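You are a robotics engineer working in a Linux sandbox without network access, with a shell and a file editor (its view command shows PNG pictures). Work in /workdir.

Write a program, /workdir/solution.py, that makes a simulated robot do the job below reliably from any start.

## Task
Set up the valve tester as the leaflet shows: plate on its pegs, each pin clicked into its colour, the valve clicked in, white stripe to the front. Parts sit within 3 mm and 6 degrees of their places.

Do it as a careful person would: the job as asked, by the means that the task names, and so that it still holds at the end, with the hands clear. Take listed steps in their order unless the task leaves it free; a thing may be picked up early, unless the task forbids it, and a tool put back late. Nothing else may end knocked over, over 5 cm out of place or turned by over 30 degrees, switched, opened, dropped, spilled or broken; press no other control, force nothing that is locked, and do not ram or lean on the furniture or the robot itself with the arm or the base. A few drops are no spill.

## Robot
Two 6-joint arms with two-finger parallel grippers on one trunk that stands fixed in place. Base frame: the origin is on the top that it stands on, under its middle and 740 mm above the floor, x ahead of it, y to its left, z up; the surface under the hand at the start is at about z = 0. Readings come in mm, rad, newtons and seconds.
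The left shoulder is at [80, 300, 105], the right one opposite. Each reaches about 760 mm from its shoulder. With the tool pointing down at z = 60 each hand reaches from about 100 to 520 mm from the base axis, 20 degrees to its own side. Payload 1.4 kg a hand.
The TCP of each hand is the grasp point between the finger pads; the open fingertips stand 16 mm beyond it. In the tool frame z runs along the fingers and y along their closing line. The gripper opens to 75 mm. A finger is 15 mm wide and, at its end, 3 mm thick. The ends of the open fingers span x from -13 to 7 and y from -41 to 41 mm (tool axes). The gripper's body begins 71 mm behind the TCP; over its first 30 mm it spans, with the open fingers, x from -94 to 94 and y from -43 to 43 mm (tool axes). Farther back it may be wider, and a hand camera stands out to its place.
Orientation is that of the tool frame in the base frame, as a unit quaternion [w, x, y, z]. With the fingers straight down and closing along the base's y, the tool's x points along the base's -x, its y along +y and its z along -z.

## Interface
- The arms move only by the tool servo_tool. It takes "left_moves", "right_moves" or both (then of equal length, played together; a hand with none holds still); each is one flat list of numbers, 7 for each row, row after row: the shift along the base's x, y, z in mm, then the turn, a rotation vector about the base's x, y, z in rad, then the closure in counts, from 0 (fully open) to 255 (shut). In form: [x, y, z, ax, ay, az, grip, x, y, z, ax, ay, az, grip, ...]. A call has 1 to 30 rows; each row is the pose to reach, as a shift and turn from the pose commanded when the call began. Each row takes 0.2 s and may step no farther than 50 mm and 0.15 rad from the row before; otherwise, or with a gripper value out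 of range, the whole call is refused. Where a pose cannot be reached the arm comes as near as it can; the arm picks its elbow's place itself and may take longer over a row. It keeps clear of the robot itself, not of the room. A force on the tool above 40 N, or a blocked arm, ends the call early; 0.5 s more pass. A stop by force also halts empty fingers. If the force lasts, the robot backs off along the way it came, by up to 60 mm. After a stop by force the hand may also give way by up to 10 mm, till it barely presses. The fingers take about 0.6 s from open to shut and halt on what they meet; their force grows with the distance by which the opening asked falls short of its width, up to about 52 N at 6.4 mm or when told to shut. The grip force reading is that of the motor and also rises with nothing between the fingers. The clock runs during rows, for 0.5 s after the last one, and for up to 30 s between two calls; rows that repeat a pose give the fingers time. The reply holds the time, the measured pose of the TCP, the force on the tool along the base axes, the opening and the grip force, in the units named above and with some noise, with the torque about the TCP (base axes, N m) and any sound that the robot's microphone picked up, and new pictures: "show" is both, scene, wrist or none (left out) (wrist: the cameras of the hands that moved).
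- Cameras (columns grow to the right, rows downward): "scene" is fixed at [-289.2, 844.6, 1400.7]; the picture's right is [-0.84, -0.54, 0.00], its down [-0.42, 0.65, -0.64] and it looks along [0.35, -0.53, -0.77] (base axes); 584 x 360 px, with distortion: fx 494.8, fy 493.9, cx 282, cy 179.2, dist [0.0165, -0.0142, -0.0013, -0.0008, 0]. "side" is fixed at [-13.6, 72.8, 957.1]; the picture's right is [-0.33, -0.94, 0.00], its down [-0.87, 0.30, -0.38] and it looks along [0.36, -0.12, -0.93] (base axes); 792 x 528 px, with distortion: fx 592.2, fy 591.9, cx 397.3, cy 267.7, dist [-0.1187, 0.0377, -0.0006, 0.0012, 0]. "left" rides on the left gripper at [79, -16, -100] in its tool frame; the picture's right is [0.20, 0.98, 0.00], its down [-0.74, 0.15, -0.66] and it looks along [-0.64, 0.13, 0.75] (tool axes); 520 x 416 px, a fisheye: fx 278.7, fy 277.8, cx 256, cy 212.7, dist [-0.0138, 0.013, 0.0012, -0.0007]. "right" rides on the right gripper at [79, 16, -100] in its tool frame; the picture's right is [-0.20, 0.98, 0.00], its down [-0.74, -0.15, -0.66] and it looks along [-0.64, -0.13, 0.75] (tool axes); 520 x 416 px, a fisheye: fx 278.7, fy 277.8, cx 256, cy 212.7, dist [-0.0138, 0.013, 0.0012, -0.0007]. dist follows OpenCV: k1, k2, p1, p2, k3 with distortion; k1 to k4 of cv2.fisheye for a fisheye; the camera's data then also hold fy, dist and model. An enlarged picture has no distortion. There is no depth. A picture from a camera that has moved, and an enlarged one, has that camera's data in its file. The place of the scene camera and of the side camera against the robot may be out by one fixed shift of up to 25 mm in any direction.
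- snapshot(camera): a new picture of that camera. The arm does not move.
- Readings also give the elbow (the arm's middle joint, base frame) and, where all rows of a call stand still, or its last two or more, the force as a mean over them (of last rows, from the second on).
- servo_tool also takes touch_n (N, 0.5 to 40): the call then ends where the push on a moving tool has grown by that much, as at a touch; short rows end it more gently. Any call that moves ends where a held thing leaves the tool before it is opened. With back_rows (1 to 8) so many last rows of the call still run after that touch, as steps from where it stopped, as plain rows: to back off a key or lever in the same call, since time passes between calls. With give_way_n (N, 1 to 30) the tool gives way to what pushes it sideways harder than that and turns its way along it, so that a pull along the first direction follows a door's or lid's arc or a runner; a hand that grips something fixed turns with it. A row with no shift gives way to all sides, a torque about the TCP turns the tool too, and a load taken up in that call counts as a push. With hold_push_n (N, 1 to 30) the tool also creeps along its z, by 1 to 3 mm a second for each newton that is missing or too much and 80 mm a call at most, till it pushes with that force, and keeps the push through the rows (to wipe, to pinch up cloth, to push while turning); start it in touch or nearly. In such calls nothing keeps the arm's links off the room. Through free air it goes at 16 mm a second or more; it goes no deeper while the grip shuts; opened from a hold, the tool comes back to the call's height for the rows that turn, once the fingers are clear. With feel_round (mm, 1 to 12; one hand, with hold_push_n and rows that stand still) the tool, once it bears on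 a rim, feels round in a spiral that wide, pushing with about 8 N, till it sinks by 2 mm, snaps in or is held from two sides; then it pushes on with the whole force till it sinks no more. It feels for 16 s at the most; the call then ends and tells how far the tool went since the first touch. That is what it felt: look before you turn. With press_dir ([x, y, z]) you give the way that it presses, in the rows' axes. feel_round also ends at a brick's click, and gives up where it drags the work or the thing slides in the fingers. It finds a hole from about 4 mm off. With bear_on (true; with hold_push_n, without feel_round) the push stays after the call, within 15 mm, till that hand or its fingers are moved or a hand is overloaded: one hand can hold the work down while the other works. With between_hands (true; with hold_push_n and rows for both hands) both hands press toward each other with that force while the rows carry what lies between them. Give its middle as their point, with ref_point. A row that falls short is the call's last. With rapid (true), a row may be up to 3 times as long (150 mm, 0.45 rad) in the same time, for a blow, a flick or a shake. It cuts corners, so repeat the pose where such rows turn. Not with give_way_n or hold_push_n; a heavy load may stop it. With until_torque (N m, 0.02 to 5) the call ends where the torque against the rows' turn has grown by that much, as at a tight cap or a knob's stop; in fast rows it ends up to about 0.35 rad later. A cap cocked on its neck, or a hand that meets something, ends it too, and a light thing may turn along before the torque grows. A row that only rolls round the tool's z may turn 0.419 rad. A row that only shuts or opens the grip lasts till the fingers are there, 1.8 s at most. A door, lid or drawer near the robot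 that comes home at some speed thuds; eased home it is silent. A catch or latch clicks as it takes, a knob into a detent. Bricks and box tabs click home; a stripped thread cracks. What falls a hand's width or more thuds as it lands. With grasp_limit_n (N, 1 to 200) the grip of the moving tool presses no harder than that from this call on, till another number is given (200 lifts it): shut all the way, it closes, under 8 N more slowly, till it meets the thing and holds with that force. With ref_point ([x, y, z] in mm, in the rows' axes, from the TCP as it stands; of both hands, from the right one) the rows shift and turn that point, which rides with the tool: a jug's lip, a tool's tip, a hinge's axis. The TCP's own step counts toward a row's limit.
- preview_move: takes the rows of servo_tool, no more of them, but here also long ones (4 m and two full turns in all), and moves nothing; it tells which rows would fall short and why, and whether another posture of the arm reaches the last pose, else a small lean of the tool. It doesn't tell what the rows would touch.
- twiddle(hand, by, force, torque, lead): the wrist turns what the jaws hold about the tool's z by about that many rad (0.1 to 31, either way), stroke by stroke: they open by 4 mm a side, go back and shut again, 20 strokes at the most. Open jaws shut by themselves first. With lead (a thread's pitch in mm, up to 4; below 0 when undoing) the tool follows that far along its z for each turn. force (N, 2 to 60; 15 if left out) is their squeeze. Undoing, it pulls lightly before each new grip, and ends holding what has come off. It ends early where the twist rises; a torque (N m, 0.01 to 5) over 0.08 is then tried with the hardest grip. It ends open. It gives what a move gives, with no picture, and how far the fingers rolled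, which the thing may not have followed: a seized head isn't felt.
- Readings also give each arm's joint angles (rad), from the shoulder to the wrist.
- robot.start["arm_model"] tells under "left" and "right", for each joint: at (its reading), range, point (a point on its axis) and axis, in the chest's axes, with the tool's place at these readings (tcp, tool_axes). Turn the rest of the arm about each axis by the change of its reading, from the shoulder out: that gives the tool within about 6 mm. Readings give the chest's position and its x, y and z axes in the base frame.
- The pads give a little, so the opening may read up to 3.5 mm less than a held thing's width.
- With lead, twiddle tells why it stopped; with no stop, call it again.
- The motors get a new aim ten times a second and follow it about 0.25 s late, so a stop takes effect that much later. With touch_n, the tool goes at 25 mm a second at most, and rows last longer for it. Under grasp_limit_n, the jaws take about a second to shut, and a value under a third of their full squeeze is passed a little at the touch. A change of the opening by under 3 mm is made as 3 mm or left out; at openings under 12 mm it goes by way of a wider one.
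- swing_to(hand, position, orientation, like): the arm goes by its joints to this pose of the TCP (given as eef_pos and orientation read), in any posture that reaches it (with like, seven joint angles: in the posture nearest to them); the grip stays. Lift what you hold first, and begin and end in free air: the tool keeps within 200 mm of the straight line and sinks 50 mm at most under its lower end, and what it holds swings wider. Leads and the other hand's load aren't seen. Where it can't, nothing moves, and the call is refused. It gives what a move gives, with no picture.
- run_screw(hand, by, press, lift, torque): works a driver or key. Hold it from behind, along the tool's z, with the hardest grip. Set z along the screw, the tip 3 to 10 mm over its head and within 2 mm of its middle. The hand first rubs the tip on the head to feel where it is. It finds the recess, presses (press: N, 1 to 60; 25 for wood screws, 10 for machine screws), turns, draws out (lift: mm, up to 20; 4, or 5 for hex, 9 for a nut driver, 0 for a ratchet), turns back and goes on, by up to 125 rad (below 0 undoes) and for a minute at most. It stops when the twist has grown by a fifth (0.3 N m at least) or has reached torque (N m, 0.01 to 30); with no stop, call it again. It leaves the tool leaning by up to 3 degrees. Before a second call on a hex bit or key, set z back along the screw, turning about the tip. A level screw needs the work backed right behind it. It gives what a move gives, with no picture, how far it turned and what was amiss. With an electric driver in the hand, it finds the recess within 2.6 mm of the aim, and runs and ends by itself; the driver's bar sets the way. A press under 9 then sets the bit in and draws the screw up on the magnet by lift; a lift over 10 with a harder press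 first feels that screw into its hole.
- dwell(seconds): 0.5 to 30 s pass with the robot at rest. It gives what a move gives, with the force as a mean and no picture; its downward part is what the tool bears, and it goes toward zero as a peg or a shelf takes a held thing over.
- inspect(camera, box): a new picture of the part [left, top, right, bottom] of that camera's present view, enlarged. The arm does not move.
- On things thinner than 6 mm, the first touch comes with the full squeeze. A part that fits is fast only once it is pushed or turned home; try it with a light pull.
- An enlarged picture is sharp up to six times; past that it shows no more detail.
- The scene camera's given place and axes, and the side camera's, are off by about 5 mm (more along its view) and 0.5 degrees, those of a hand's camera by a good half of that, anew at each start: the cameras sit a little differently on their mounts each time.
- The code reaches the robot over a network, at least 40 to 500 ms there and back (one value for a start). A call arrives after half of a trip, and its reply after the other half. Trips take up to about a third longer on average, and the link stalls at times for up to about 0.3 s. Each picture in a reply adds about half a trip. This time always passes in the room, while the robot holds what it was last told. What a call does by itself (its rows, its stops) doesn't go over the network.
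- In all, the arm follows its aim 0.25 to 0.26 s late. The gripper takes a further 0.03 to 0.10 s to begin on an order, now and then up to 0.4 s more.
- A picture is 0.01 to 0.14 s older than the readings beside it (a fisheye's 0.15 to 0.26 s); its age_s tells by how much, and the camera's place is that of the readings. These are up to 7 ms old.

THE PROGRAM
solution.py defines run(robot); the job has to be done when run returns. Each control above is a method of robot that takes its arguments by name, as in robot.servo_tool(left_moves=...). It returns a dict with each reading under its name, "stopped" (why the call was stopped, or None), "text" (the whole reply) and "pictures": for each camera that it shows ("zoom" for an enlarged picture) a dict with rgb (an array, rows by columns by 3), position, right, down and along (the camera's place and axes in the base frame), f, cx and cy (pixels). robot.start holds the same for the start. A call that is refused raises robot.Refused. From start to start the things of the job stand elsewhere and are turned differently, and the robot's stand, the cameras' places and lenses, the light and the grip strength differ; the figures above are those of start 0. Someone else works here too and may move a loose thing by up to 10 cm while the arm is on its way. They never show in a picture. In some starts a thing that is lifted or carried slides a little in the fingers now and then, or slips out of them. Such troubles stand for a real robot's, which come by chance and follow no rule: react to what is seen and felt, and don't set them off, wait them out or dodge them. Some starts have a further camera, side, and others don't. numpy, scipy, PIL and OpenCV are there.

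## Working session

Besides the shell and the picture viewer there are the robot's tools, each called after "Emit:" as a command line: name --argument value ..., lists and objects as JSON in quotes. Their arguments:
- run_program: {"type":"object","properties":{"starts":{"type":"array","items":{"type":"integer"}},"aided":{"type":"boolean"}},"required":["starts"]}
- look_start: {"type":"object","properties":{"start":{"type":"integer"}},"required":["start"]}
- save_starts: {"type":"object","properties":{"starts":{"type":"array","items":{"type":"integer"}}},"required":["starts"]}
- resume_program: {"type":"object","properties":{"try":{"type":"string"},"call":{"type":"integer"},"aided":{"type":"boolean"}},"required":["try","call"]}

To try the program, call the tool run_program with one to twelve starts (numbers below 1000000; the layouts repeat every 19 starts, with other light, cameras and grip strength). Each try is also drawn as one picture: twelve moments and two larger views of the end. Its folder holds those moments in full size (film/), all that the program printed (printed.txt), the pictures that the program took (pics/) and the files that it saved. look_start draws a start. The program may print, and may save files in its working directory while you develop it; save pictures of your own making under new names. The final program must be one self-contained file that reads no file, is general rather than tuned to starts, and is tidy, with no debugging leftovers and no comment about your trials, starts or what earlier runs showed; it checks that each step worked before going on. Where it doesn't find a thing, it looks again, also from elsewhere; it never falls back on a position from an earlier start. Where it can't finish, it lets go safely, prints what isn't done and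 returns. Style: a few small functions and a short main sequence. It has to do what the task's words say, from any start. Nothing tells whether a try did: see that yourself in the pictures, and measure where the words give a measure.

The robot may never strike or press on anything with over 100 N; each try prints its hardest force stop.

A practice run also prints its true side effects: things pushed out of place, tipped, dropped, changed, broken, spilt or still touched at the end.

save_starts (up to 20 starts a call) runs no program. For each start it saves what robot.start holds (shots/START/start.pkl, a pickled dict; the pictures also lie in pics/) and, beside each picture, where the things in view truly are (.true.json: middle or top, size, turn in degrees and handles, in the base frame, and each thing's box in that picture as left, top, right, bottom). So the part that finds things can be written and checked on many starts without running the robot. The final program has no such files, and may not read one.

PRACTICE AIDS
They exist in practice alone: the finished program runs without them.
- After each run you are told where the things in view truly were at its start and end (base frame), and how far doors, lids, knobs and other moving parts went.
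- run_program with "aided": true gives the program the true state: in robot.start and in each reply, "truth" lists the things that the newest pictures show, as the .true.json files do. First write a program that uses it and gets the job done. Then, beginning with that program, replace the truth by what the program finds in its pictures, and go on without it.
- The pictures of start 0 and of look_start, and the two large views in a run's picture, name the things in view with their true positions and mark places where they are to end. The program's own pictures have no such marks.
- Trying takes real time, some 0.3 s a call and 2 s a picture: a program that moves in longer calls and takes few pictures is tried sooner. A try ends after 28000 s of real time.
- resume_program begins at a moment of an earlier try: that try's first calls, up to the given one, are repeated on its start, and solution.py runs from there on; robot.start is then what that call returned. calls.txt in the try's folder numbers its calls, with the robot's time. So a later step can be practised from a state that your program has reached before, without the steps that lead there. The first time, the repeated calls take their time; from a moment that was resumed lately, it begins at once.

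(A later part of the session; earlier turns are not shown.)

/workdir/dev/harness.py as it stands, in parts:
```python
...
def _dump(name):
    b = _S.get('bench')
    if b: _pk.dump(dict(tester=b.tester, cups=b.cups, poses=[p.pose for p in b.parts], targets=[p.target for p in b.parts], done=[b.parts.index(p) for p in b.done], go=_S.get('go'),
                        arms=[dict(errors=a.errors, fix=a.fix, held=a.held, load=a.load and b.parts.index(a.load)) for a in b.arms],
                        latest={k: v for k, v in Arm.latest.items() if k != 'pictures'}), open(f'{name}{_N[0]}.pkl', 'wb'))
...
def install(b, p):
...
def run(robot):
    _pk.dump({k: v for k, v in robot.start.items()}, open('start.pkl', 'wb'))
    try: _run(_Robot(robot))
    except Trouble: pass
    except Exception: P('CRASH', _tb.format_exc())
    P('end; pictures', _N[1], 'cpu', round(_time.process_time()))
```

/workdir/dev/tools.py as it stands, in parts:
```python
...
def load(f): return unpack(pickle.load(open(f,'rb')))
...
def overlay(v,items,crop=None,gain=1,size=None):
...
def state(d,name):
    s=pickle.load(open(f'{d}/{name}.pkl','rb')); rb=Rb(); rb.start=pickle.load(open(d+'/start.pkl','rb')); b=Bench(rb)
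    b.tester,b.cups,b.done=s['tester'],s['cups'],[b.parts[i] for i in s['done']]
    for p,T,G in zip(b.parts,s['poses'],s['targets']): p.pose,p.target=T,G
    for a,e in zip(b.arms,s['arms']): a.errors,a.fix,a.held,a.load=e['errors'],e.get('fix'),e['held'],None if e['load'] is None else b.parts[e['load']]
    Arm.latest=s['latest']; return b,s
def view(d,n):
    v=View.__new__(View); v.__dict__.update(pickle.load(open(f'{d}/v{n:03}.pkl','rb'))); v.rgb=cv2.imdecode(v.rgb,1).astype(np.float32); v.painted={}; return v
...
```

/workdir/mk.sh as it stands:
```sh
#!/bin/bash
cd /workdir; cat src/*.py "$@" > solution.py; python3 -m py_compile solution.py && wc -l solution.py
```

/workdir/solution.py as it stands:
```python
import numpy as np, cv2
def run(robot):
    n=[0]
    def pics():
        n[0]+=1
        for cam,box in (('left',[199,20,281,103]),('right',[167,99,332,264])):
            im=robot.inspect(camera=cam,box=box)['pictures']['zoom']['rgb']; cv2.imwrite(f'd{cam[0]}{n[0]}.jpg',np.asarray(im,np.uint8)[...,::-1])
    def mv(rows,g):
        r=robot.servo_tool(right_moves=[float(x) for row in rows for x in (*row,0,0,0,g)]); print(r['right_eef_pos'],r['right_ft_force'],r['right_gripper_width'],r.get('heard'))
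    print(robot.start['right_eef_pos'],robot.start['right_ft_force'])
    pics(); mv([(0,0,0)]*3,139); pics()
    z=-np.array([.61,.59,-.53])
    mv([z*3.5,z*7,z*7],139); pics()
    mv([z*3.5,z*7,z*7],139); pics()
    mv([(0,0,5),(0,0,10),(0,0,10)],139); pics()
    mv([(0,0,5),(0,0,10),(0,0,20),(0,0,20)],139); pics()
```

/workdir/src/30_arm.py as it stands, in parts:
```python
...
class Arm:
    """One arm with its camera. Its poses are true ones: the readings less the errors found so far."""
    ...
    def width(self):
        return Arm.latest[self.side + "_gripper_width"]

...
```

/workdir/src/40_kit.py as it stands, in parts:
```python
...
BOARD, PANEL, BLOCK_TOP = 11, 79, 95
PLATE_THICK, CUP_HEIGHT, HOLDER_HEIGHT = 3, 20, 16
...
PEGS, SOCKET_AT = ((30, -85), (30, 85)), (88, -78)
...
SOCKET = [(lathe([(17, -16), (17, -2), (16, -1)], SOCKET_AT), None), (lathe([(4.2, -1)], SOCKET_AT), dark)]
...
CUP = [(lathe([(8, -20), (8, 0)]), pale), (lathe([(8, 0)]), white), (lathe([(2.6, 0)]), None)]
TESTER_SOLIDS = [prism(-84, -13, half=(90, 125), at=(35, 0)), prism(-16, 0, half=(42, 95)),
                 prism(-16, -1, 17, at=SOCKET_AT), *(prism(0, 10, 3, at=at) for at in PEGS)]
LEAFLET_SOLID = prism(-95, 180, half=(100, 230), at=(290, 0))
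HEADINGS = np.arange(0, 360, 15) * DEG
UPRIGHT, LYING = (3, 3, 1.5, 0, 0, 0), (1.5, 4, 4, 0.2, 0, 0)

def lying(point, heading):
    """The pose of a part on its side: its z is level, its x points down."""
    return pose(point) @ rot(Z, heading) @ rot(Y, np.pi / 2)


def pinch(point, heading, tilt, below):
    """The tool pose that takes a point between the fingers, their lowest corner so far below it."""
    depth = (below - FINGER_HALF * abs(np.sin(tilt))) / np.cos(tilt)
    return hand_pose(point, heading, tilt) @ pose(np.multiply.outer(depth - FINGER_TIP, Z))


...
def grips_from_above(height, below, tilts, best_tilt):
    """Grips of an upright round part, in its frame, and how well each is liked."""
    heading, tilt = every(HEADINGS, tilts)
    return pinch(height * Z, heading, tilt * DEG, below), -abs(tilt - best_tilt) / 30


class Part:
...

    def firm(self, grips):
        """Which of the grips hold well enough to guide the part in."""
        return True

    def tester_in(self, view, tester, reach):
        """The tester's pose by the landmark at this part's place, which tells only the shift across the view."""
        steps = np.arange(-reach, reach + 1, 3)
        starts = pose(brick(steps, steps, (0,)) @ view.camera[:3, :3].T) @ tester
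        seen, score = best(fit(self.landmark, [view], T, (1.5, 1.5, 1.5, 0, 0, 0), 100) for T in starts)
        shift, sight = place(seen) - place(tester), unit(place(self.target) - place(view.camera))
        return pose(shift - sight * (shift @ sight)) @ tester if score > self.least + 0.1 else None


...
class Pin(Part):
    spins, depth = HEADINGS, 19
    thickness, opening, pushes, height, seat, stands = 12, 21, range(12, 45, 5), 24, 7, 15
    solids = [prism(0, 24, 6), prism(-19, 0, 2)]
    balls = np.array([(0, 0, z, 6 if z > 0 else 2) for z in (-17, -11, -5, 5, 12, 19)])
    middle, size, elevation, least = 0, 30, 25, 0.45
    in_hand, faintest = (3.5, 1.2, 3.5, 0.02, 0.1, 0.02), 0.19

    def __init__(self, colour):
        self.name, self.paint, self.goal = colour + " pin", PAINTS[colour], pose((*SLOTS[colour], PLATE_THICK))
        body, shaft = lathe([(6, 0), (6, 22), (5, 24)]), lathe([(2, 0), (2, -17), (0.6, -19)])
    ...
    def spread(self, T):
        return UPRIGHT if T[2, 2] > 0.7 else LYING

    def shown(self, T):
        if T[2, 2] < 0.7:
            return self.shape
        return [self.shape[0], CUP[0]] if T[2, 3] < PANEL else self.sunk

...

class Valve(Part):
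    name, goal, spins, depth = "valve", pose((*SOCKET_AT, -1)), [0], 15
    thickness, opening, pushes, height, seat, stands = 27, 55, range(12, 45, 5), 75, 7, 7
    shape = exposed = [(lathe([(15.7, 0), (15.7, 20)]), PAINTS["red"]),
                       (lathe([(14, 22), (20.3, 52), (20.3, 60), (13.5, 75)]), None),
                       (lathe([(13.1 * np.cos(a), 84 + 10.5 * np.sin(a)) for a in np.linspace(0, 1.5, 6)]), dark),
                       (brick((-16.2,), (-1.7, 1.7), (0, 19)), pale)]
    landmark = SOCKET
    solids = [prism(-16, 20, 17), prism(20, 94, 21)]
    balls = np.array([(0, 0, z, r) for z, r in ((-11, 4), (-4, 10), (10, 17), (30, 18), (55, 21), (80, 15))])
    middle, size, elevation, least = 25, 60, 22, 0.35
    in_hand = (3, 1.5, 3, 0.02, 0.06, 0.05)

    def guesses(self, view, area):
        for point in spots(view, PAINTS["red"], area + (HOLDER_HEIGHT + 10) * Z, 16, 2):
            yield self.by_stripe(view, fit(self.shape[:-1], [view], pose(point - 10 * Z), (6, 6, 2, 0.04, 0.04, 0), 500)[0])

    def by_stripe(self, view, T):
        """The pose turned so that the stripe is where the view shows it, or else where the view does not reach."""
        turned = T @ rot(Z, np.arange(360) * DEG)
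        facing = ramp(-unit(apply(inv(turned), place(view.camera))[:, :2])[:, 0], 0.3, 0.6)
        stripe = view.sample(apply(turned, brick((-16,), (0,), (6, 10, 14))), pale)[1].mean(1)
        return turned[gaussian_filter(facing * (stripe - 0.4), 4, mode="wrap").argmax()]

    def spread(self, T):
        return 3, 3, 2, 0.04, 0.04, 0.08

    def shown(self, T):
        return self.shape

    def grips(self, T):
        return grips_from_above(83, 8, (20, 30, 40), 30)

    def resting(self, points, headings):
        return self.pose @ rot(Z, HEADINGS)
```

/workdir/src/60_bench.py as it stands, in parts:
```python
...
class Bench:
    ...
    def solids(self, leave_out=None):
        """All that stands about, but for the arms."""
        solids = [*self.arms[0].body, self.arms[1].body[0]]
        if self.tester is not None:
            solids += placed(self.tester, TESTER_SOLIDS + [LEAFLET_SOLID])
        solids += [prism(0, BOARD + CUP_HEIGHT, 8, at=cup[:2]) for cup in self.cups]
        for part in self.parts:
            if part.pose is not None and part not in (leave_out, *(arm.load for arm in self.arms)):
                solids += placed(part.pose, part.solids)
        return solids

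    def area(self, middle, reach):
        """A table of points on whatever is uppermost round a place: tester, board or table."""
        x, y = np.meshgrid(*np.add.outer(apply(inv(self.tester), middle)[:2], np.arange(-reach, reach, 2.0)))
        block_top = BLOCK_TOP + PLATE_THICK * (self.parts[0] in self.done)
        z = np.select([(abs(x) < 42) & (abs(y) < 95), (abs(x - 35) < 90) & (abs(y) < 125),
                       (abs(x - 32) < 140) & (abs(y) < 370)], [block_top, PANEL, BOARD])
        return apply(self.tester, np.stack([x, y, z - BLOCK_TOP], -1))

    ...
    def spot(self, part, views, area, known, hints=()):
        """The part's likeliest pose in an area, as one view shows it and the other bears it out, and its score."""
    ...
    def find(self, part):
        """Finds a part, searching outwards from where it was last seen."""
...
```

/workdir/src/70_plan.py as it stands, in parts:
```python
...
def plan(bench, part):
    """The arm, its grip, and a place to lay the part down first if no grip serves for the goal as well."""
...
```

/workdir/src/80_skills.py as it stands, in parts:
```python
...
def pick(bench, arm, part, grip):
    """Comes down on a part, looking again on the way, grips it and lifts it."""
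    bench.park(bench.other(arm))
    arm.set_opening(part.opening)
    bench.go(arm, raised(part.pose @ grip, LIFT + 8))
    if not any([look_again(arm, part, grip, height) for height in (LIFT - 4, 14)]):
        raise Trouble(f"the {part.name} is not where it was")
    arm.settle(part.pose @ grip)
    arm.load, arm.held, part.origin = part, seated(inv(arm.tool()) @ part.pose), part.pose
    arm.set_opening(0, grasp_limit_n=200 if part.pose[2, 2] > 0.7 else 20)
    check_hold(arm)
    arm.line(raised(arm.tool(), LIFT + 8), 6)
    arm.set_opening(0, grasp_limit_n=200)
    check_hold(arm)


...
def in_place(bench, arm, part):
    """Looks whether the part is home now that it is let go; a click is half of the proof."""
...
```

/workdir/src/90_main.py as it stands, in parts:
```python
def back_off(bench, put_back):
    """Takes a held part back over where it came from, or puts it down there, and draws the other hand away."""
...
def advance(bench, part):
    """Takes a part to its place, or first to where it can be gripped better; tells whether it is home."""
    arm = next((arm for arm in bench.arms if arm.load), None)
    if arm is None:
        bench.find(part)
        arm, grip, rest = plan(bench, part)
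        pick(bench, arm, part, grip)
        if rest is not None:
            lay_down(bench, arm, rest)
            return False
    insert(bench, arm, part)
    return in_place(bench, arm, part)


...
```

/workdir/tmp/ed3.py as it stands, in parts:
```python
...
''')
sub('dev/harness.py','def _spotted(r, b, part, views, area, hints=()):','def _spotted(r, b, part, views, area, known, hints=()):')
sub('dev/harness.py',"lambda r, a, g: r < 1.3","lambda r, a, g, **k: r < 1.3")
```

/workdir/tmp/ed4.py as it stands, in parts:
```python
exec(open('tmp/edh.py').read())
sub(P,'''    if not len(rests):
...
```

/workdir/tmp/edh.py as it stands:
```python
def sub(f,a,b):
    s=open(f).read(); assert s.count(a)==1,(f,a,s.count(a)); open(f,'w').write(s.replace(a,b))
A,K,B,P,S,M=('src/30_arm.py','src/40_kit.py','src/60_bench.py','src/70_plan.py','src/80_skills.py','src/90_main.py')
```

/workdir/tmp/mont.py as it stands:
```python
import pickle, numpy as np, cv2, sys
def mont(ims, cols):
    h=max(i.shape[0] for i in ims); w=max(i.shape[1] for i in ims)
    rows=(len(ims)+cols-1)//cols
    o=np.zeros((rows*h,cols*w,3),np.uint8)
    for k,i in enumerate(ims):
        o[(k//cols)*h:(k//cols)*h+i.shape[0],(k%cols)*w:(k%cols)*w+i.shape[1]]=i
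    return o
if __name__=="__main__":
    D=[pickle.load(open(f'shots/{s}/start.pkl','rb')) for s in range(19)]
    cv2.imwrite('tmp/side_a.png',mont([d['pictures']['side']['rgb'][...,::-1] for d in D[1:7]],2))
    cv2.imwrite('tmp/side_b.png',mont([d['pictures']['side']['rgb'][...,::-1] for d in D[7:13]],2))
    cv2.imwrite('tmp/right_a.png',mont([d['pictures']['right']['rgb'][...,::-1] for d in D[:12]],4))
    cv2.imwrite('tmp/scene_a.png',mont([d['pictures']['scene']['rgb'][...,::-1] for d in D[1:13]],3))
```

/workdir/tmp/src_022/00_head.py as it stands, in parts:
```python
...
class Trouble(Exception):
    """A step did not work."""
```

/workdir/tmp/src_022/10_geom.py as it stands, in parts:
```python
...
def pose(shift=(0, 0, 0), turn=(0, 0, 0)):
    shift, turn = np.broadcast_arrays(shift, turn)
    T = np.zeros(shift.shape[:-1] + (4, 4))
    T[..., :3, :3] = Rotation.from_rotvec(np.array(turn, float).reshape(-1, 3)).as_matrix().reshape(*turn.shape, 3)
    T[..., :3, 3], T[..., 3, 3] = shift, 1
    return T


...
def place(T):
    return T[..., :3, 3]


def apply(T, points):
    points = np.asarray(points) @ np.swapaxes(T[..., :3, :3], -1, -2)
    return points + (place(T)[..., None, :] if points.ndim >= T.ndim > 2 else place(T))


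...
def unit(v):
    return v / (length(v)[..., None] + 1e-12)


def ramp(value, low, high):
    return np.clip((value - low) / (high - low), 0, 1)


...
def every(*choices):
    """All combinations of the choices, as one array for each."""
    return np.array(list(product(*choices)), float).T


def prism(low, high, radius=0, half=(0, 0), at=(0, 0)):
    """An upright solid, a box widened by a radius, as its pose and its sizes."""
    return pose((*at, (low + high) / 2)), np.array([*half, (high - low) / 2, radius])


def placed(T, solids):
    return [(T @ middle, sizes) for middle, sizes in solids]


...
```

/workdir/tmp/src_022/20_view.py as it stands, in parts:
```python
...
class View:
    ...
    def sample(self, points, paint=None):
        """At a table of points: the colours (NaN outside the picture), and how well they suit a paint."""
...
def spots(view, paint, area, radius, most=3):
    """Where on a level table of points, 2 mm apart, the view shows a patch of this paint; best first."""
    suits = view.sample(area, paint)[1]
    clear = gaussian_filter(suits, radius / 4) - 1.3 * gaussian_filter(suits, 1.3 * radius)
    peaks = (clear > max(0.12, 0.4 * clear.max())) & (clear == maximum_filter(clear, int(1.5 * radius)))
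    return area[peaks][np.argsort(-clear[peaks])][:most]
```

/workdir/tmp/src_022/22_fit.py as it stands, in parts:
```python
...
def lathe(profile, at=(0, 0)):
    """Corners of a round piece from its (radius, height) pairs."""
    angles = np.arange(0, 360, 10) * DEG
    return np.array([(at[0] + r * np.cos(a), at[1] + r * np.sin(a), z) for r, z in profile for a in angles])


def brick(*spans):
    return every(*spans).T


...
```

View /workdir/tmp/a.png

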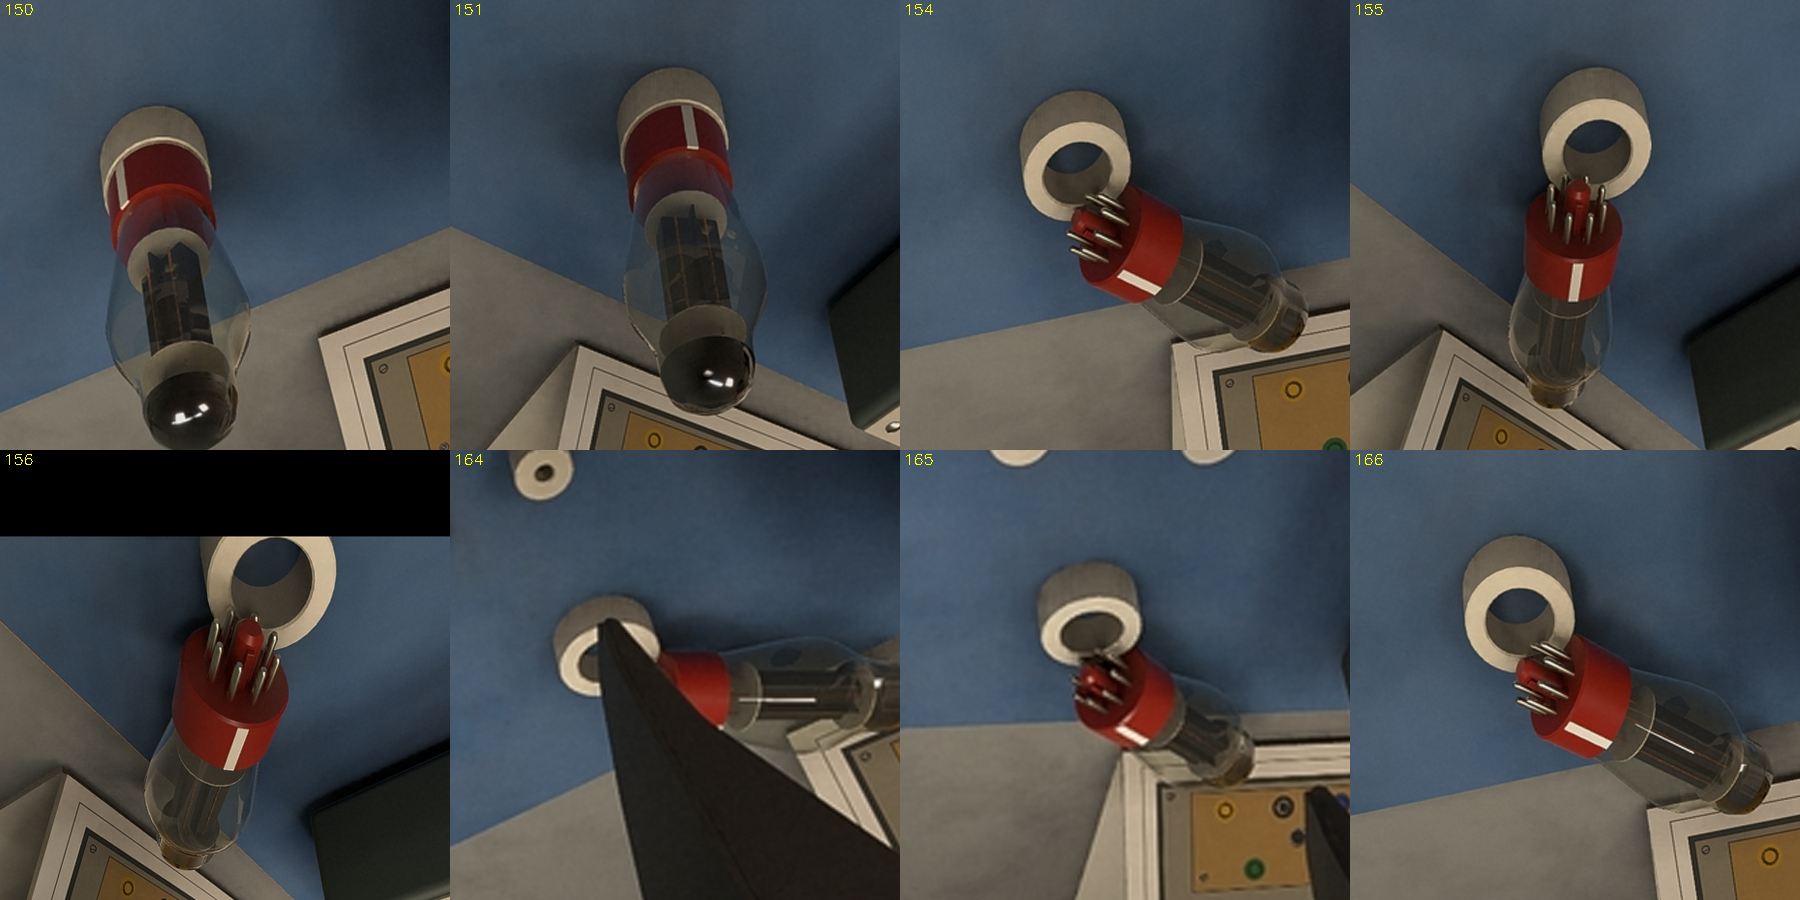

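```bash
cd /workdir && cat > tmp/ed5.py <<'E'
exec(open('tmp/edh.py').read())
s=open(K).read()
s=s.replace('T[2, 2] > 0.7','upright(T)').replace('T[2, 2] < 0.7','not upright(T)')
i=s.index('class Valve(Part):')
s=s[:i]+'''class Valve(Part):
    name, depth, thickness, opening, height = "valve", 15, 41, 64, 75
    shape = [(lathe([(15.7, 0), (15.7, 20)]), PAINTS["red"]),
             (lathe([(14, 22), (20.3, 52), (20.3, 60), (13.5, 75)]), None),
             (lathe([(13.1 * np.cos(a), 84 + 10.5 * np.sin(a)) for a in np.linspace(0, 1.5, 6)]), dark)]
    stripe = (brick((-16.2,), (-1.7, 1.7), (0, 19)), pale)
    solids = [prism(-16, 20, 17), prism(20, 94, 21)]
    balls = np.array([(0, 0, z, r) for z, r in ((-11, 4), (-4, 10), (10, 17), (30, 18), (55, 21), (80, 15))])
    middle, size, elevation, least = 25, 60, 22, 0.42
    in_hand, holder = (3, 1.5, 3, 0.02, 0.06, 0.05), None

    def aim(self, tester):
        """Its goal is the socket; after a fall it first goes back into its holder, to be gripped from above again."""
        self.exposed = self.shown(self.pose)
        if upright(self.pose):
            self.goal, self.spins, self.landmark = pose((*SOCKET_AT, -1)), [0], SOCKET
            self.pushes, self.seat, self.stands = CLICK_PUSHES, 7, 7
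            if self.holder is None:
                self.holder = pose((*place(self.pose)[:2], BOARD + HOLDER_HEIGHT))
        elif self.holder is not None:
            self.goal, self.spins = inv(tester) @ self.holder, HEADINGS
            self.landmark = [(apply(self.goal, corners), paint) for corners, paint in HOLDER]
            self.pushes, self.seat, self.stands = [], 0, 4
        else:
            raise Trouble("the valve lies on its side, and its holder is not known")

    def guesses(self, view, area):
        for point in spots(view, PAINTS["red"], area + (HOLDER_HEIGHT + 10) * Z, 16, 2):
            yield self.by_stripe(view, fit(self.shape, [view], pose(point - 10 * Z), (6, 6, 2, 0.04, 0.04, 0), 500)[0])
        for point, heading in product(spots(view, PAINTS["red"], area + 19 * Z, 16, 2), HEADINGS):
            yield lying(point, heading) @ pose(-8 * Z)

    def by_stripe(self, view, T):
        """The pose turned so that the stripe is where the view shows it, or else where the view does not reach."""
        turned = T @ rot(Z, np.arange(360) * DEG)
        facing = ramp(-unit(apply(inv(turned), place(view.camera))[:, :2])[:, 0], 0.3, 0.6)
        stripe = view.sample(apply(turned, brick((-16,), (0,), (6, 10, 14))), pale)[1].mean(1)
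        return turned[gaussian_filter(facing * (stripe - 0.4), 4, mode="wrap").argmax()]

    def spread(self, T):
        return (3, 3, 2, 0.04, 0.04, 0.08) if upright(T) else (3, 4, 4, 0.1, 0.06, 0)

    def shown(self, T):
        return [*self.shape, self.stripe] if upright(T) else self.shape

    def grips(self, T):
        if upright(T):
            return grips_from_above(83, 8, (20, 30, 40), 30)
        along, heading, tilt = every((10, 56, 82), (0, 180), np.arange(-50, 51, 10))
        grips = inv(lying((0, 0, 0), 0)) @ pinch(np.outer(along, X), heading * DEG, tilt * DEG, 10)
        return grips, -abs(tilt) / 100

    def resting(self, points, headings):
        if upright(self.pose):
            return self.pose @ rot(Z, HEADINGS)
        return lying(points + (BOARD + 16) * Z, headings) @ rot(Y, -5 * DEG)

'''
open(K,'w').write(s)
sub(K,'''def pinch(''','''def upright(T):
    return T[2, 2] > 0.7


def pinch(''')
sub(K,'''TESTER_SOLIDS =''','''HOLDER = [(lathe([(17, -16), (17, 0)]), pale), (lathe([(17, 0)]), white), (lathe([(11, 0)]), None)]
TESTER_SOLIDS =''')
sub(K,'''UPRIGHT, LYING =''','''CLICK_PUSHES = range(12, 45, 5)     # newtons
UPRIGHT, LYING =''')
sub(K,'12, 21, range(12, 45, 5), 24, 7, 15','12, 21, CLICK_PUSHES, 24, 7, 15')
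sub(K,'''    def firm(self, grips):
        """Which''','''    def aim(self, tester):
        """Chooses the goal to suit how the part lies."""

    def firm(self, grips):
        """Which''')
sub(K,'self.least + 0.1 else','self.least + 0.05 else')
sub(B,'T[2, 2] > 0.7','upright(T)')
sub(S,'part.pose[2, 2] > 0.7','upright(part.pose)')
sub(B,'''        for part in self.parts:
            if part.pose is not None and part not in''','''        if self.parts[-1].holder is not None:
            solids += placed(self.parts[-1].holder, [prism(-HOLDER_HEIGHT, 0, 17)])
        for part in self.parts:
            if part.pose is not None and part not in''')
sub(M,'''        bench.find(part)
''','''        bench.find(part)
        part.aim(bench.tester)
''')
sub(M,'''    return in_place(bench, arm, part)
''','''    return in_place(bench, arm, part) and part.target[2, 3] > PANEL
''')
E
python3 tmp/ed5.py; cat > tmp/x5.py <<'E'
exec(open('/workdir/dev/tools.py').read())
import time
Arm.reaches=lambda s,T,spare=6: True
d='/workdir/runs/022_start191'
b,s=state(d,'plan750'); va=b.parts[-1]; va.aim(b.tester); print(plan(b,va)[1:])
H=va.holder
b,s=state(d,'plan772'); va=b.parts[-1]; va.holder=H
ims=[]
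for n in (150,154,158,164,166):
    vs=[view(d,n),view(d,n+1)]; t=time.time()
    T,sc=b.spot(va,vs,b.area(np.array([410,-200,0]),85 if n!=164 else 150),b.done); print(n,round(sc,2),place(T),T[:3,2],round(time.time()-t,1), apply(T,40*Z))
    ims+=[overlay(v,[(va.shown(T),T),(HOLDER,H)],crop=((435,-185,30),85),size=360) for v in vs]
cv2.imwrite('tmp/a.png',mont(ims,5))
va.pose=T; va.aim(b.tester)
for k in range(3):
    t=time.time(); arm,g,r=plan(b,va); print(arm.side,place(g),(va.pose@g)[:3,2],None if r is None else (place(r),r[:3,2]),time.time()-t)
    if r is None: break
    va.pose=r
E
export OMP_NUM_THREADS=1; python3 tmp/x5.py
```

```text
(array([[-0.84, -0.26,  0.48, -4.94],
       [-0.22,  0.97,  0.13, -1.32],
       [-0.5 ,  0.  , -0.87, 91.86],
       [ 0.  ,  0.  ,  0.  ,  1.  ]]), None)
150 0.68 [ 403.9  -206.7    29.99] [0. 0. 1.] 1.5 [ 403.93 -206.55   69.99]
154 0.66 [ 424.03 -192.53   28.86] [ 0.74  0.67 -0.03] 1.5 [ 453.64 -165.67   27.71]
158 0.66 [ 423.86 -194.16   28.81] [ 0.74  0.67 -0.03] 1.4 [ 453.47 -167.3    27.48]
164 0.64 [ 435.63 -196.22   27.43] [ 0.71  0.71 -0.04] 1.4 [ 463.84 -167.9    25.92]
166 0.66 [ 426.81 -199.44   29.91] [ 0.7   0.71 -0.02] 1.4 [ 454.86 -170.92   29.29]Traceback (most recent call last):
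  File "/workdir/tmp/x5.py", line 16, in <module>
    t=time.time(); arm,g,r=plan(b,va); print(arm.side,place(g),(va.pose@g)[:3,2],None if r is None else (place(r),r[:3,2]),time.time()-t)
                           ~~~~^^^^^^
  File "<string>", line 1120, in plan
Trouble: no grip reaches the valve
```

View /workdir/tmp/a.png

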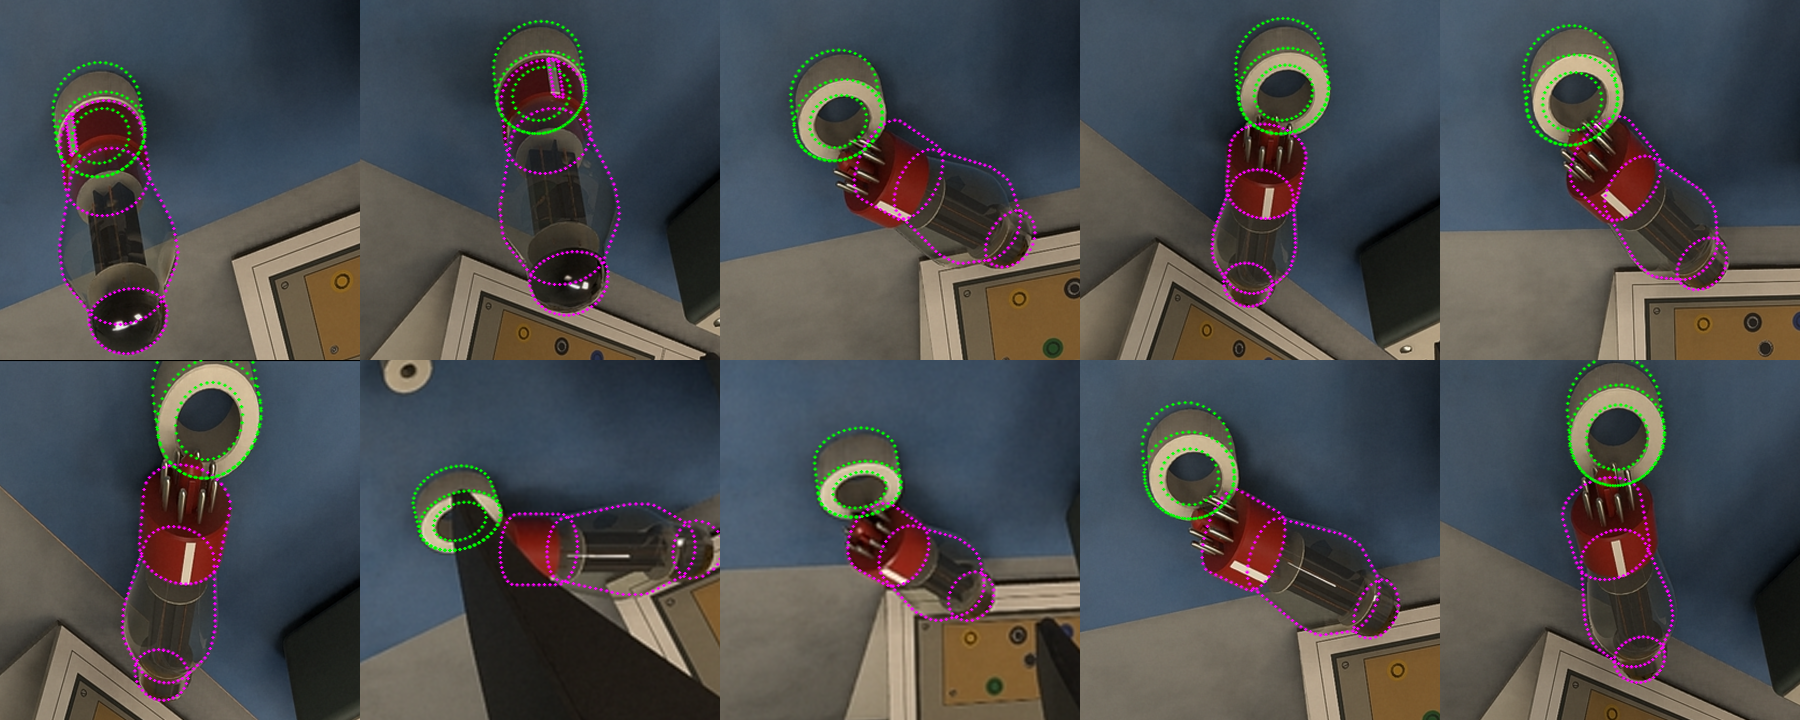

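```bash
cd /workdir && ls shots | head -30 | tr '\n' ' '; python3 - <<'E'
import json,glob
for f in sorted(glob.glob('/workdir/shots/*/pics/*scene*.true.json'))[:20]:
    t=json.load(open(f)); t=t if isinstance(t,list) else t.get('things',t)
    d={x['name']:x for x in t}
    l=d.get('valve tester leaflet'); b=d['blue job board']; c=d['card valve tester']; v=d.get('red based valve')
    print(f.split('/')[3], l and (l['centre'],l['size'],l['yaw']), b['centre'],b['size'],c['centre'], v and (v['centre'],v['yaw']))
E
```

```text
0 1 10 11 12 13 14 15 16 17 18 2 3 4 5 6 7 8 9 0 ([619.0, 1.0, 133.0], [420.0, 193.0, 265.0], -92.0) [357.0, -25.0, 16.0] [740.0, 280.0, 31.0] [362.0, -25.0, 58.0] ([422.0, -250.0, 67.0], -65.0)
1 ([627.0, 41.0, 133.0], [420.0, 193.0, 265.0], -90.0) [357.0, 25.0, 16.0] [740.0, 280.0, 31.0] [362.0, 25.0, 58.0] ([422.0, -200.0, 67.0], -65.0)
10 ([563.0, -28.0, 133.0], [420.0, 193.0, 265.0], -91.0) [307.0, -25.0, 16.0] [740.0, 280.0, 31.0] [312.0, -25.0, 58.0] ([372.0, -250.0, 67.0], -65.0)
11 ([614.0, -49.0, 133.0], [420.0, 193.0, 265.0], -90.0) [357.0, -75.0, 16.0] [740.0, 280.0, 31.0] [362.0, -75.0, 58.0] ([423.0, -296.0, 68.0], -62.0)
12 ([564.0, 50.0, 133.0], [420.0, 193.0, 265.0], -91.0) [307.0, 25.0, 16.0] [740.0, 280.0, 31.0] [312.0, 25.0, 58.0] ([372.0, -200.0, 67.0], -65.0)
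13 ([625.0, 53.0, 133.0], [420.0, 193.0, 265.0], -91.0) [357.0, 25.0, 16.0] [740.0, 280.0, 31.0] [362.0, 25.0, 58.0] ([422.0, -200.0, 67.0], -65.0)
14 ([563.0, 0.0, 133.0], [420.0, 193.0, 265.0], -89.0) [307.0, 25.0, 16.0] [740.0, 280.0, 31.0] [312.0, 25.0, 58.0] ([372.0, -200.0, 67.0], -65.0)
15 ([619.0, -9.0, 133.0], [420.0, 193.0, 265.0], -92.0) [357.0, -25.0, 16.0] [740.0, 280.0, 31.0] [362.0, -25.0, 58.0] ([422.0, -250.0, 67.0], -65.0)
16 ([625.0, -35.0, 133.0], [420.0, 193.0, 265.0], -90.0) [357.0, -25.0, 16.0] [740.0, 280.0, 31.0] [362.0, -25.0, 58.0] ([422.0, -250.0, 67.0], -65.0)
17 ([623.0, 90.0, 133.0], [420.0, 193.0, 265.0], -91.0) [357.0, 75.0, 16.0] [740.0, 280.0, 31.0] [362.0, 75.0, 58.0] ([422.0, -150.0, 67.0], -65.0)
18 ([564.0, -22.0, 133.0], [420.0, 193.0, 265.0], -91.0) [307.0, -25.0, 16.0] [740.0, 280.0, 31.0] [312.0, -25.0, 58.0] ([372.0, -250.0, 67.0], -65.0)
2 ([622.0, -90.0, 133.0], [420.0, 193.0, 265.0], -91.0) [357.0, -75.0, 16.0] [740.0, 280.0, 31.0] [362.0, -75.0, 58.0] ([423.0, -295.0, 68.0], -63.0)
3 ([618.0, -2.0, 133.0], [420.0, 193.0, 265.0], -91.0) [357.0, 25.0, 16.0] [740.0, 280.0, 31.0] [362.0, 25.0, 58.0] ([422.0, -200.0, 67.0], -65.0)
4 ([612.0, 24.0, 133.0], [420.0, 193.0, 265.0], -90.0) [357.0, 25.0, 16.0] [740.0, 280.0, 31.0] [362.0, 25.0, 58.0] ([422.0, -200.0, 67.0], -65.0)
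5 ([564.0, 32.0, 133.0], [420.0, 193.0, 265.0], -88.0) [307.0, 25.0, 16.0] [740.0, 280.0, 31.0] [312.0, 25.0, 58.0] ([372.0, -200.0, 67.0], -65.0)
6 ([623.0, 28.0, 133.0], [420.0, 193.0, 265.0], -91.0) [357.0, 25.0, 16.0] [740.0, 280.0, 31.0] [362.0, 25.0, 58.0] ([422.0, -200.0, 67.0], -65.0)
7 ([575.0, 49.0, 133.0], [420.0, 193.0, 265.0], -89.0) [307.0, 25.0, 16.0] [740.0, 280.0, 31.0] [312.0, 25.0, 58.0] ([372.0, -200.0, 67.0], -65.0)
8 ([610.0, -25.0, 133.0], [420.0, 193.0, 265.0], -90.0) [357.0, -25.0, 16.0] [740.0, 280.0, 31.0] [362.0, -25.0, 58.0] ([422.0, -250.0, 67.0], -65.0)
9 ([560.0, -75.0, 133.0], [420.0, 193.0, 265.0], -90.0) [307.0, -75.0, 16.0] [740.0, 280.0, 31.0] [312.0, -75.0, 58.0] ([372.0, -300.0, 67.0], -65.0)
```

View /workdir/start0/pics/000_scene.png

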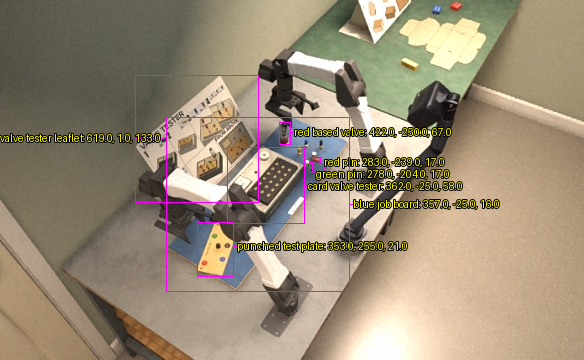

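```bash
cd /workdir && cat > tmp/ed6.py <<'E'
exec(open('tmp/edh.py').read())
sub(K,'''LEAFLET_SOLID = prism(-95, 180, half=(100, 230), at=(290, 0))
''','''LEAFLET_SOLIDS = placed(pose((185, 0, -BLOCK_TOP), 16 * DEG * Y), [prism(0, 300, half=(100, 240), at=(100, 0))])
''')
sub(B,'TESTER_SOLIDS + [LEAFLET_SOLID]','TESTER_SOLIDS + LEAFLET_SOLIDS')
sub(K,'''        for point, heading in product(spots(view, PAINTS["red"], area + 19 * Z, 16, 2), HEADINGS):
            yield lying(point, heading) @ pose(-8 * Z)
''','''        for height, dip in ((16, -5 * DEG), (28, 7 * DEG)):      # flat, or with its base on the holder
            for point, heading in product(spots(view, PAINTS["red"], area + height * Z, 16, 2), HEADINGS):
                yield lying(point, heading) @ rot(Y, dip) @ pose(-8 * Z)
''')
E
python3 tmp/ed6.py; cat >> tmp/x5.py <<'E'
E
sed -i 's/^for k in range(3):/for arm in b.arms:\n    g,p=picking(b,arm,va,0.5); print(arm.side,len(g),place(g),p)\n    rs=list(resting_places(b,arm,va)); print(len(rs)); g,l=va.grips(T); print(homing(b,arm,va,g)[1].max(1))\nfor k in range(3):/' tmp/x5.py; export OMP_NUM_THREADS=1; python3 tmp/x5.py
```

```text
(array([[-0.84, -0.26,  0.48, -4.94],
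       [-0.22,  0.97,  0.13, -1.32],
       [-0.5 ,  0.  , -0.87, 91.86],
       [ 0.  ,  0.  ,  0.  ,  1.  ]]), None)
150 0.68 [ 403.9  -206.7    29.99] [0. 0. 1.] 2.4 [ 403.93 -206.55   69.99]
154 0.59 [ 421.11 -198.41   38.61] [ 0.7   0.69 -0.14] 2.3 [ 449.31 -170.64   32.82]
158 0.62 [ 425.62 -192.1    25.37] [0.73 0.68 0.  ] 2.4 [ 454.99 -164.94   25.56]
164 0.57 [ 439.28 -195.66   24.57] [0.65 0.75 0.05] 2.2 [ 465.43 -165.47   26.68]
166 0.64 [ 426.68 -194.61   25.66] [ 0.73  0.69 -0.  ] 2.3 [ 455.79 -167.18   25.54]
left 0 [] []
300
[-inf -inf -inf -inf -inf -inf -inf -inf -inf -inf -inf -inf -inf -inf -inf -inf -inf -inf -inf -inf -inf -inf -inf 3.91 4.   3.23 -inf -inf -inf -inf -inf -inf -inf
 -inf -inf -inf -inf -inf -inf -inf -inf -inf -inf -inf -inf 4.   4.   4.   2.38 -inf -inf -inf -inf -inf -inf -inf -inf -inf -inf -inf -inf -inf -inf -inf -inf -inf]
right 6 [[-7.09  0.    7.42]
 [-6.86  0.    6.04]
 [-6.11  0.    4.87]
 [-4.88  0.    4.18]
 [-6.11  0.   50.87]
 [-4.88  0.   50.18]] [ 0.14  1.4   0.71 -1.31 -0.49 -1.68]
157
[-inf -inf -inf -inf -inf -inf -inf -inf -inf -inf -inf -inf -inf -inf -inf -inf -inf -inf -inf -inf -inf -inf 4.   4.   4.   3.92 -inf -inf -inf -inf -inf -inf -inf
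 -inf -inf -inf -inf -inf -inf -inf -inf -inf -inf -inf 4.   4.   4.   4.   4.   -inf -inf -inf -inf -inf -inf -inf -inf -inf -inf -inf -inf -inf -inf -inf -inf -inf]
right [-6.86  0.    6.04] [ 0.36  0.34 -0.87] (array([ 451.43, -215.93,   27.  ]), array([-0.  , -1.  ,  0.09])) 0.1938762664794922
right [-6.8  0.  83.2] [ 0.    0.09 -1.  ] None 0.05388164520263672
```

```bash
cd /workdir && cat > tmp/x6.py <<'E'
exec(open('/workdir/dev/tools.py').read())
d='/workdir/runs/022_start191'
b,s=state(d,'plan772'); va=b.parts[-1]; print(place(b.tester))
ims=[]
for n in (154,158,164,166):
    vs=[view(d,n),view(d,n+1)]
    T,sc=b.spot(va,vs,b.area(np.array([410,-200,0]),85 if n!=164 else 150),b.done); print(n,round(sc,2),T[:3,2],apply(T,40*Z))
    for k in range(2):
        T,sc=fit(va.shown(T),vs,T,(6,6,6,.1,.1,0),1000); print('    ',round(sc,2),T[:3,2],apply(T,40*Z))
    ims+=[overlay(v,[(va.shown(T),T)],crop=((435,-185,30),85),size=400) for v in vs]
cv2.imwrite('tmp/a.png',mont(ims,4))
E
export OMP_NUM_THREADS=1; python3 tmp/x6.py
```

```text
[311.65  22.21  95.  ]
154 0.59 [ 0.7   0.69 -0.14] [ 449.31 -170.64   32.82]
     0.59 [ 0.72  0.69 -0.05] [ 448.58 -171.66   34.77]
     0.61 [ 0.72  0.69 -0.08] [ 448.4  -171.57   33.75]
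158 0.62 [0.73 0.68 0.  ] [ 454.99 -164.94   25.56]
     0.61 [ 0.73  0.68 -0.04] [ 452.01 -169.58   29.97]
     0.64 [ 0.73  0.68 -0.04] [ 451.53 -169.88   30.45]
164 0.57 [0.65 0.75 0.05] [ 465.43 -165.47   26.68]
     0.5 [0.66 0.75 0.04] [ 465.02 -165.97   26.69]
     0.48 [ 0.73  0.68 -0.04] [ 467.13 -167.8    24.2 ]
166 0.64 [ 0.73  0.69 -0.  ] [ 455.79 -167.18   25.54]
     0.6 [ 0.72  0.69 -0.04] [ 449.98 -171.71   32.59]
     0.58 [ 0.72  0.69 -0.04] [ 449.64 -171.94   33.  ]
```

View /workdir/tmp/a.png

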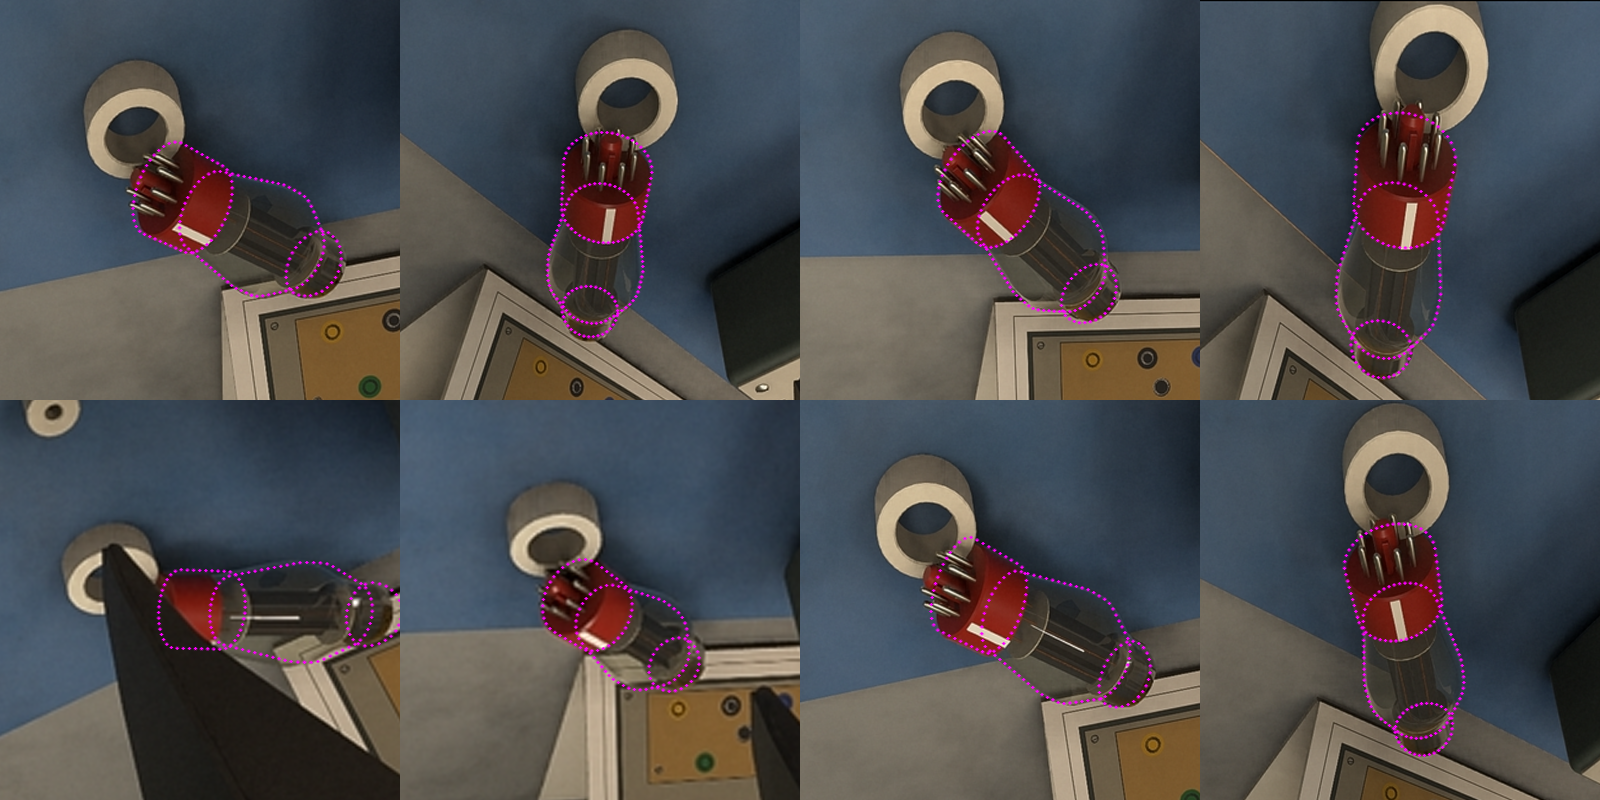

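```bash
cd /workdir && cat > tmp/ed7.py <<'E'
exec(open('tmp/edh.py').read())
sub(K,'(3, 4, 4, 0.1, 0.06, 0)','(1.5, 4, 4, 0.1, 0.03, 0)')
sub(K,'((16, -5 * DEG), (28, 7 * DEG))','((16, -5 * DEG), (24, 4 * DEG))')
sub(K,'''        return grips, -abs(tilt) / 100
''','''        return grips, -2 * abs(grips[:, 2, 2] + 0.5)
''')
sub('dev/harness.py',"targets=[p.target for p in b.parts],","targets=[p.target for p in b.parts], origins=[p.origin for p in b.parts], holder=b.parts[-1].holder,")
E
python3 tmp/ed7.py; cat > dev/resume.py <<'E'
# resume.py RUNDIR STATE [extra python run before the installs] -> solution.py that goes on from that state
import sys,pickle,base64,zlib,subprocess,numpy as np
d,name=sys.argv[1:3]; extra=sys.argv[3] if len(sys.argv)>3 else ''
s=pickle.load(open(f'runs/{d}/{name}.pkl','rb')); st=pickle.load(open(f'runs/{d}/start.pkl','rb'))
st={k:v for k,v in st.items() if k!='truth'}; st['pictures']={k:{**v,'rgb':np.zeros_like(v['rgb'])} for k,v in st['pictures'].items() if k in('left','right')}
blob=base64.b64encode(zlib.compress(pickle.dumps((st,s)))).decode()
open('tmp/res.py','w').write(open('dev/harness.py').read()+f'''
import base64,zlib
def _run(robot):
    st,s=_pk.loads(zlib.decompress(base64.b64decode("{blob}")))
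    robot.start=st; _pk.dump(st,open('start.pkl','wb')); b=Bench(robot); _S['bench']=b
    b.tester,b.cups,b.done=s['tester'],s['cups'],[b.parts[i] for i in s['done']]
    b.parts[-1].holder=s.get('holder')
    for p,T,G,O in zip(b.parts,s['poses'],s['targets'],s.get('origins',s['poses'])): p.pose,p.target,p.origin=T,G,O
    for a,e in zip(b.arms,s['arms']): a.errors,a.fix,a.held,a.load=e['errors'],e.get('fix'),e['held'],None if e['load'] is None else b.parts[e['load']]
    Arm.latest=robot.dwell(seconds=0.5)
    for a in b.arms: a.grip=255 if a.load else int(np.clip(255*(1-a.width()/75),0,255))*(a.width()<73)
    exec({extra!r},globals(),locals())
    try:
        for part in b.parts:
            if part not in b.done: install(b,part)
    finally: back_off(b,True)
''')
subprocess.run(['./mk.sh','tmp/res.py'])
E
python3 dev/resume.py 022_start191 plan772 "b.parts[-1].holder=pose((403,-205,27))"
```

```text
1443 solution.py
```

Emit:
resume_program --try "022_start191" --call 772

```text
start 191: the program ran to its end; ended at 1346 s after 192 calls; force stops 0; side effects: none; picture: runs/024_start191/film.png
truly, at the start (base frame, mm): punched test plate middle [346.0, 301.0, 21.0], turned 148.0 degrees; red pin middle [292.0, -205.0, 34.0], turned -90.0 degrees; blue pin middle [325.0, -223.0, 17.0], turned 4.0 degrees; black pin middle [292.0, -255.0, 34.0], turned -90.0 degrees; green pin middle [283.0, -134.0, 17.0], turned -2.0 degrees; yellow pin middle [321.0, -179.0, 17.0], turned -95.0 degrees; red based valve middle [422.0, -200.0, 67.0], turned -65.0 degrees; card valve tester middle [362.0, 25.0, 58.0], turned -90.0 degrees; blue job board middle [357.0, 25.0, 16.0], turned -90.0 degrees; valve tester leaflet middle [627.0, 41.0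, 133.0], turned -90.0 degrees
truly, at the end (base frame, mm): punched test plate middle [324.0, 26.0, 105.0], turned -90.0 degrees; red pin middle [350.0, 90.0, 101.0], turned -61.0 degrees; blue pin middle [298.0, 64.0, 101.0], turned 175.0 degrees; black pin middle [298.0, 12.0, 101.0], turned -91.0 degrees; green pin middle [350.0, -14.0, 101.0], turned 168.0 degrees; yellow pin middle [298.0, -40.0, 101.0], turned -110.0 degrees; red based valve middle [412.0, -53.0, 135.0], turned -90.0 degrees; card valve tester middle [362.0, 25.0, 58.0], turned -90.0 degrees; blue job board middle [357.0, 25.0, 16.0], turned -90.0 degrees; valve tester leaflet middle [627.0, 41.0, 133.0], turned -90.0 degrees
Setback: the right camera does not make out the place of the valve.
Setback: the left camera does not make out the place of the valve.
```

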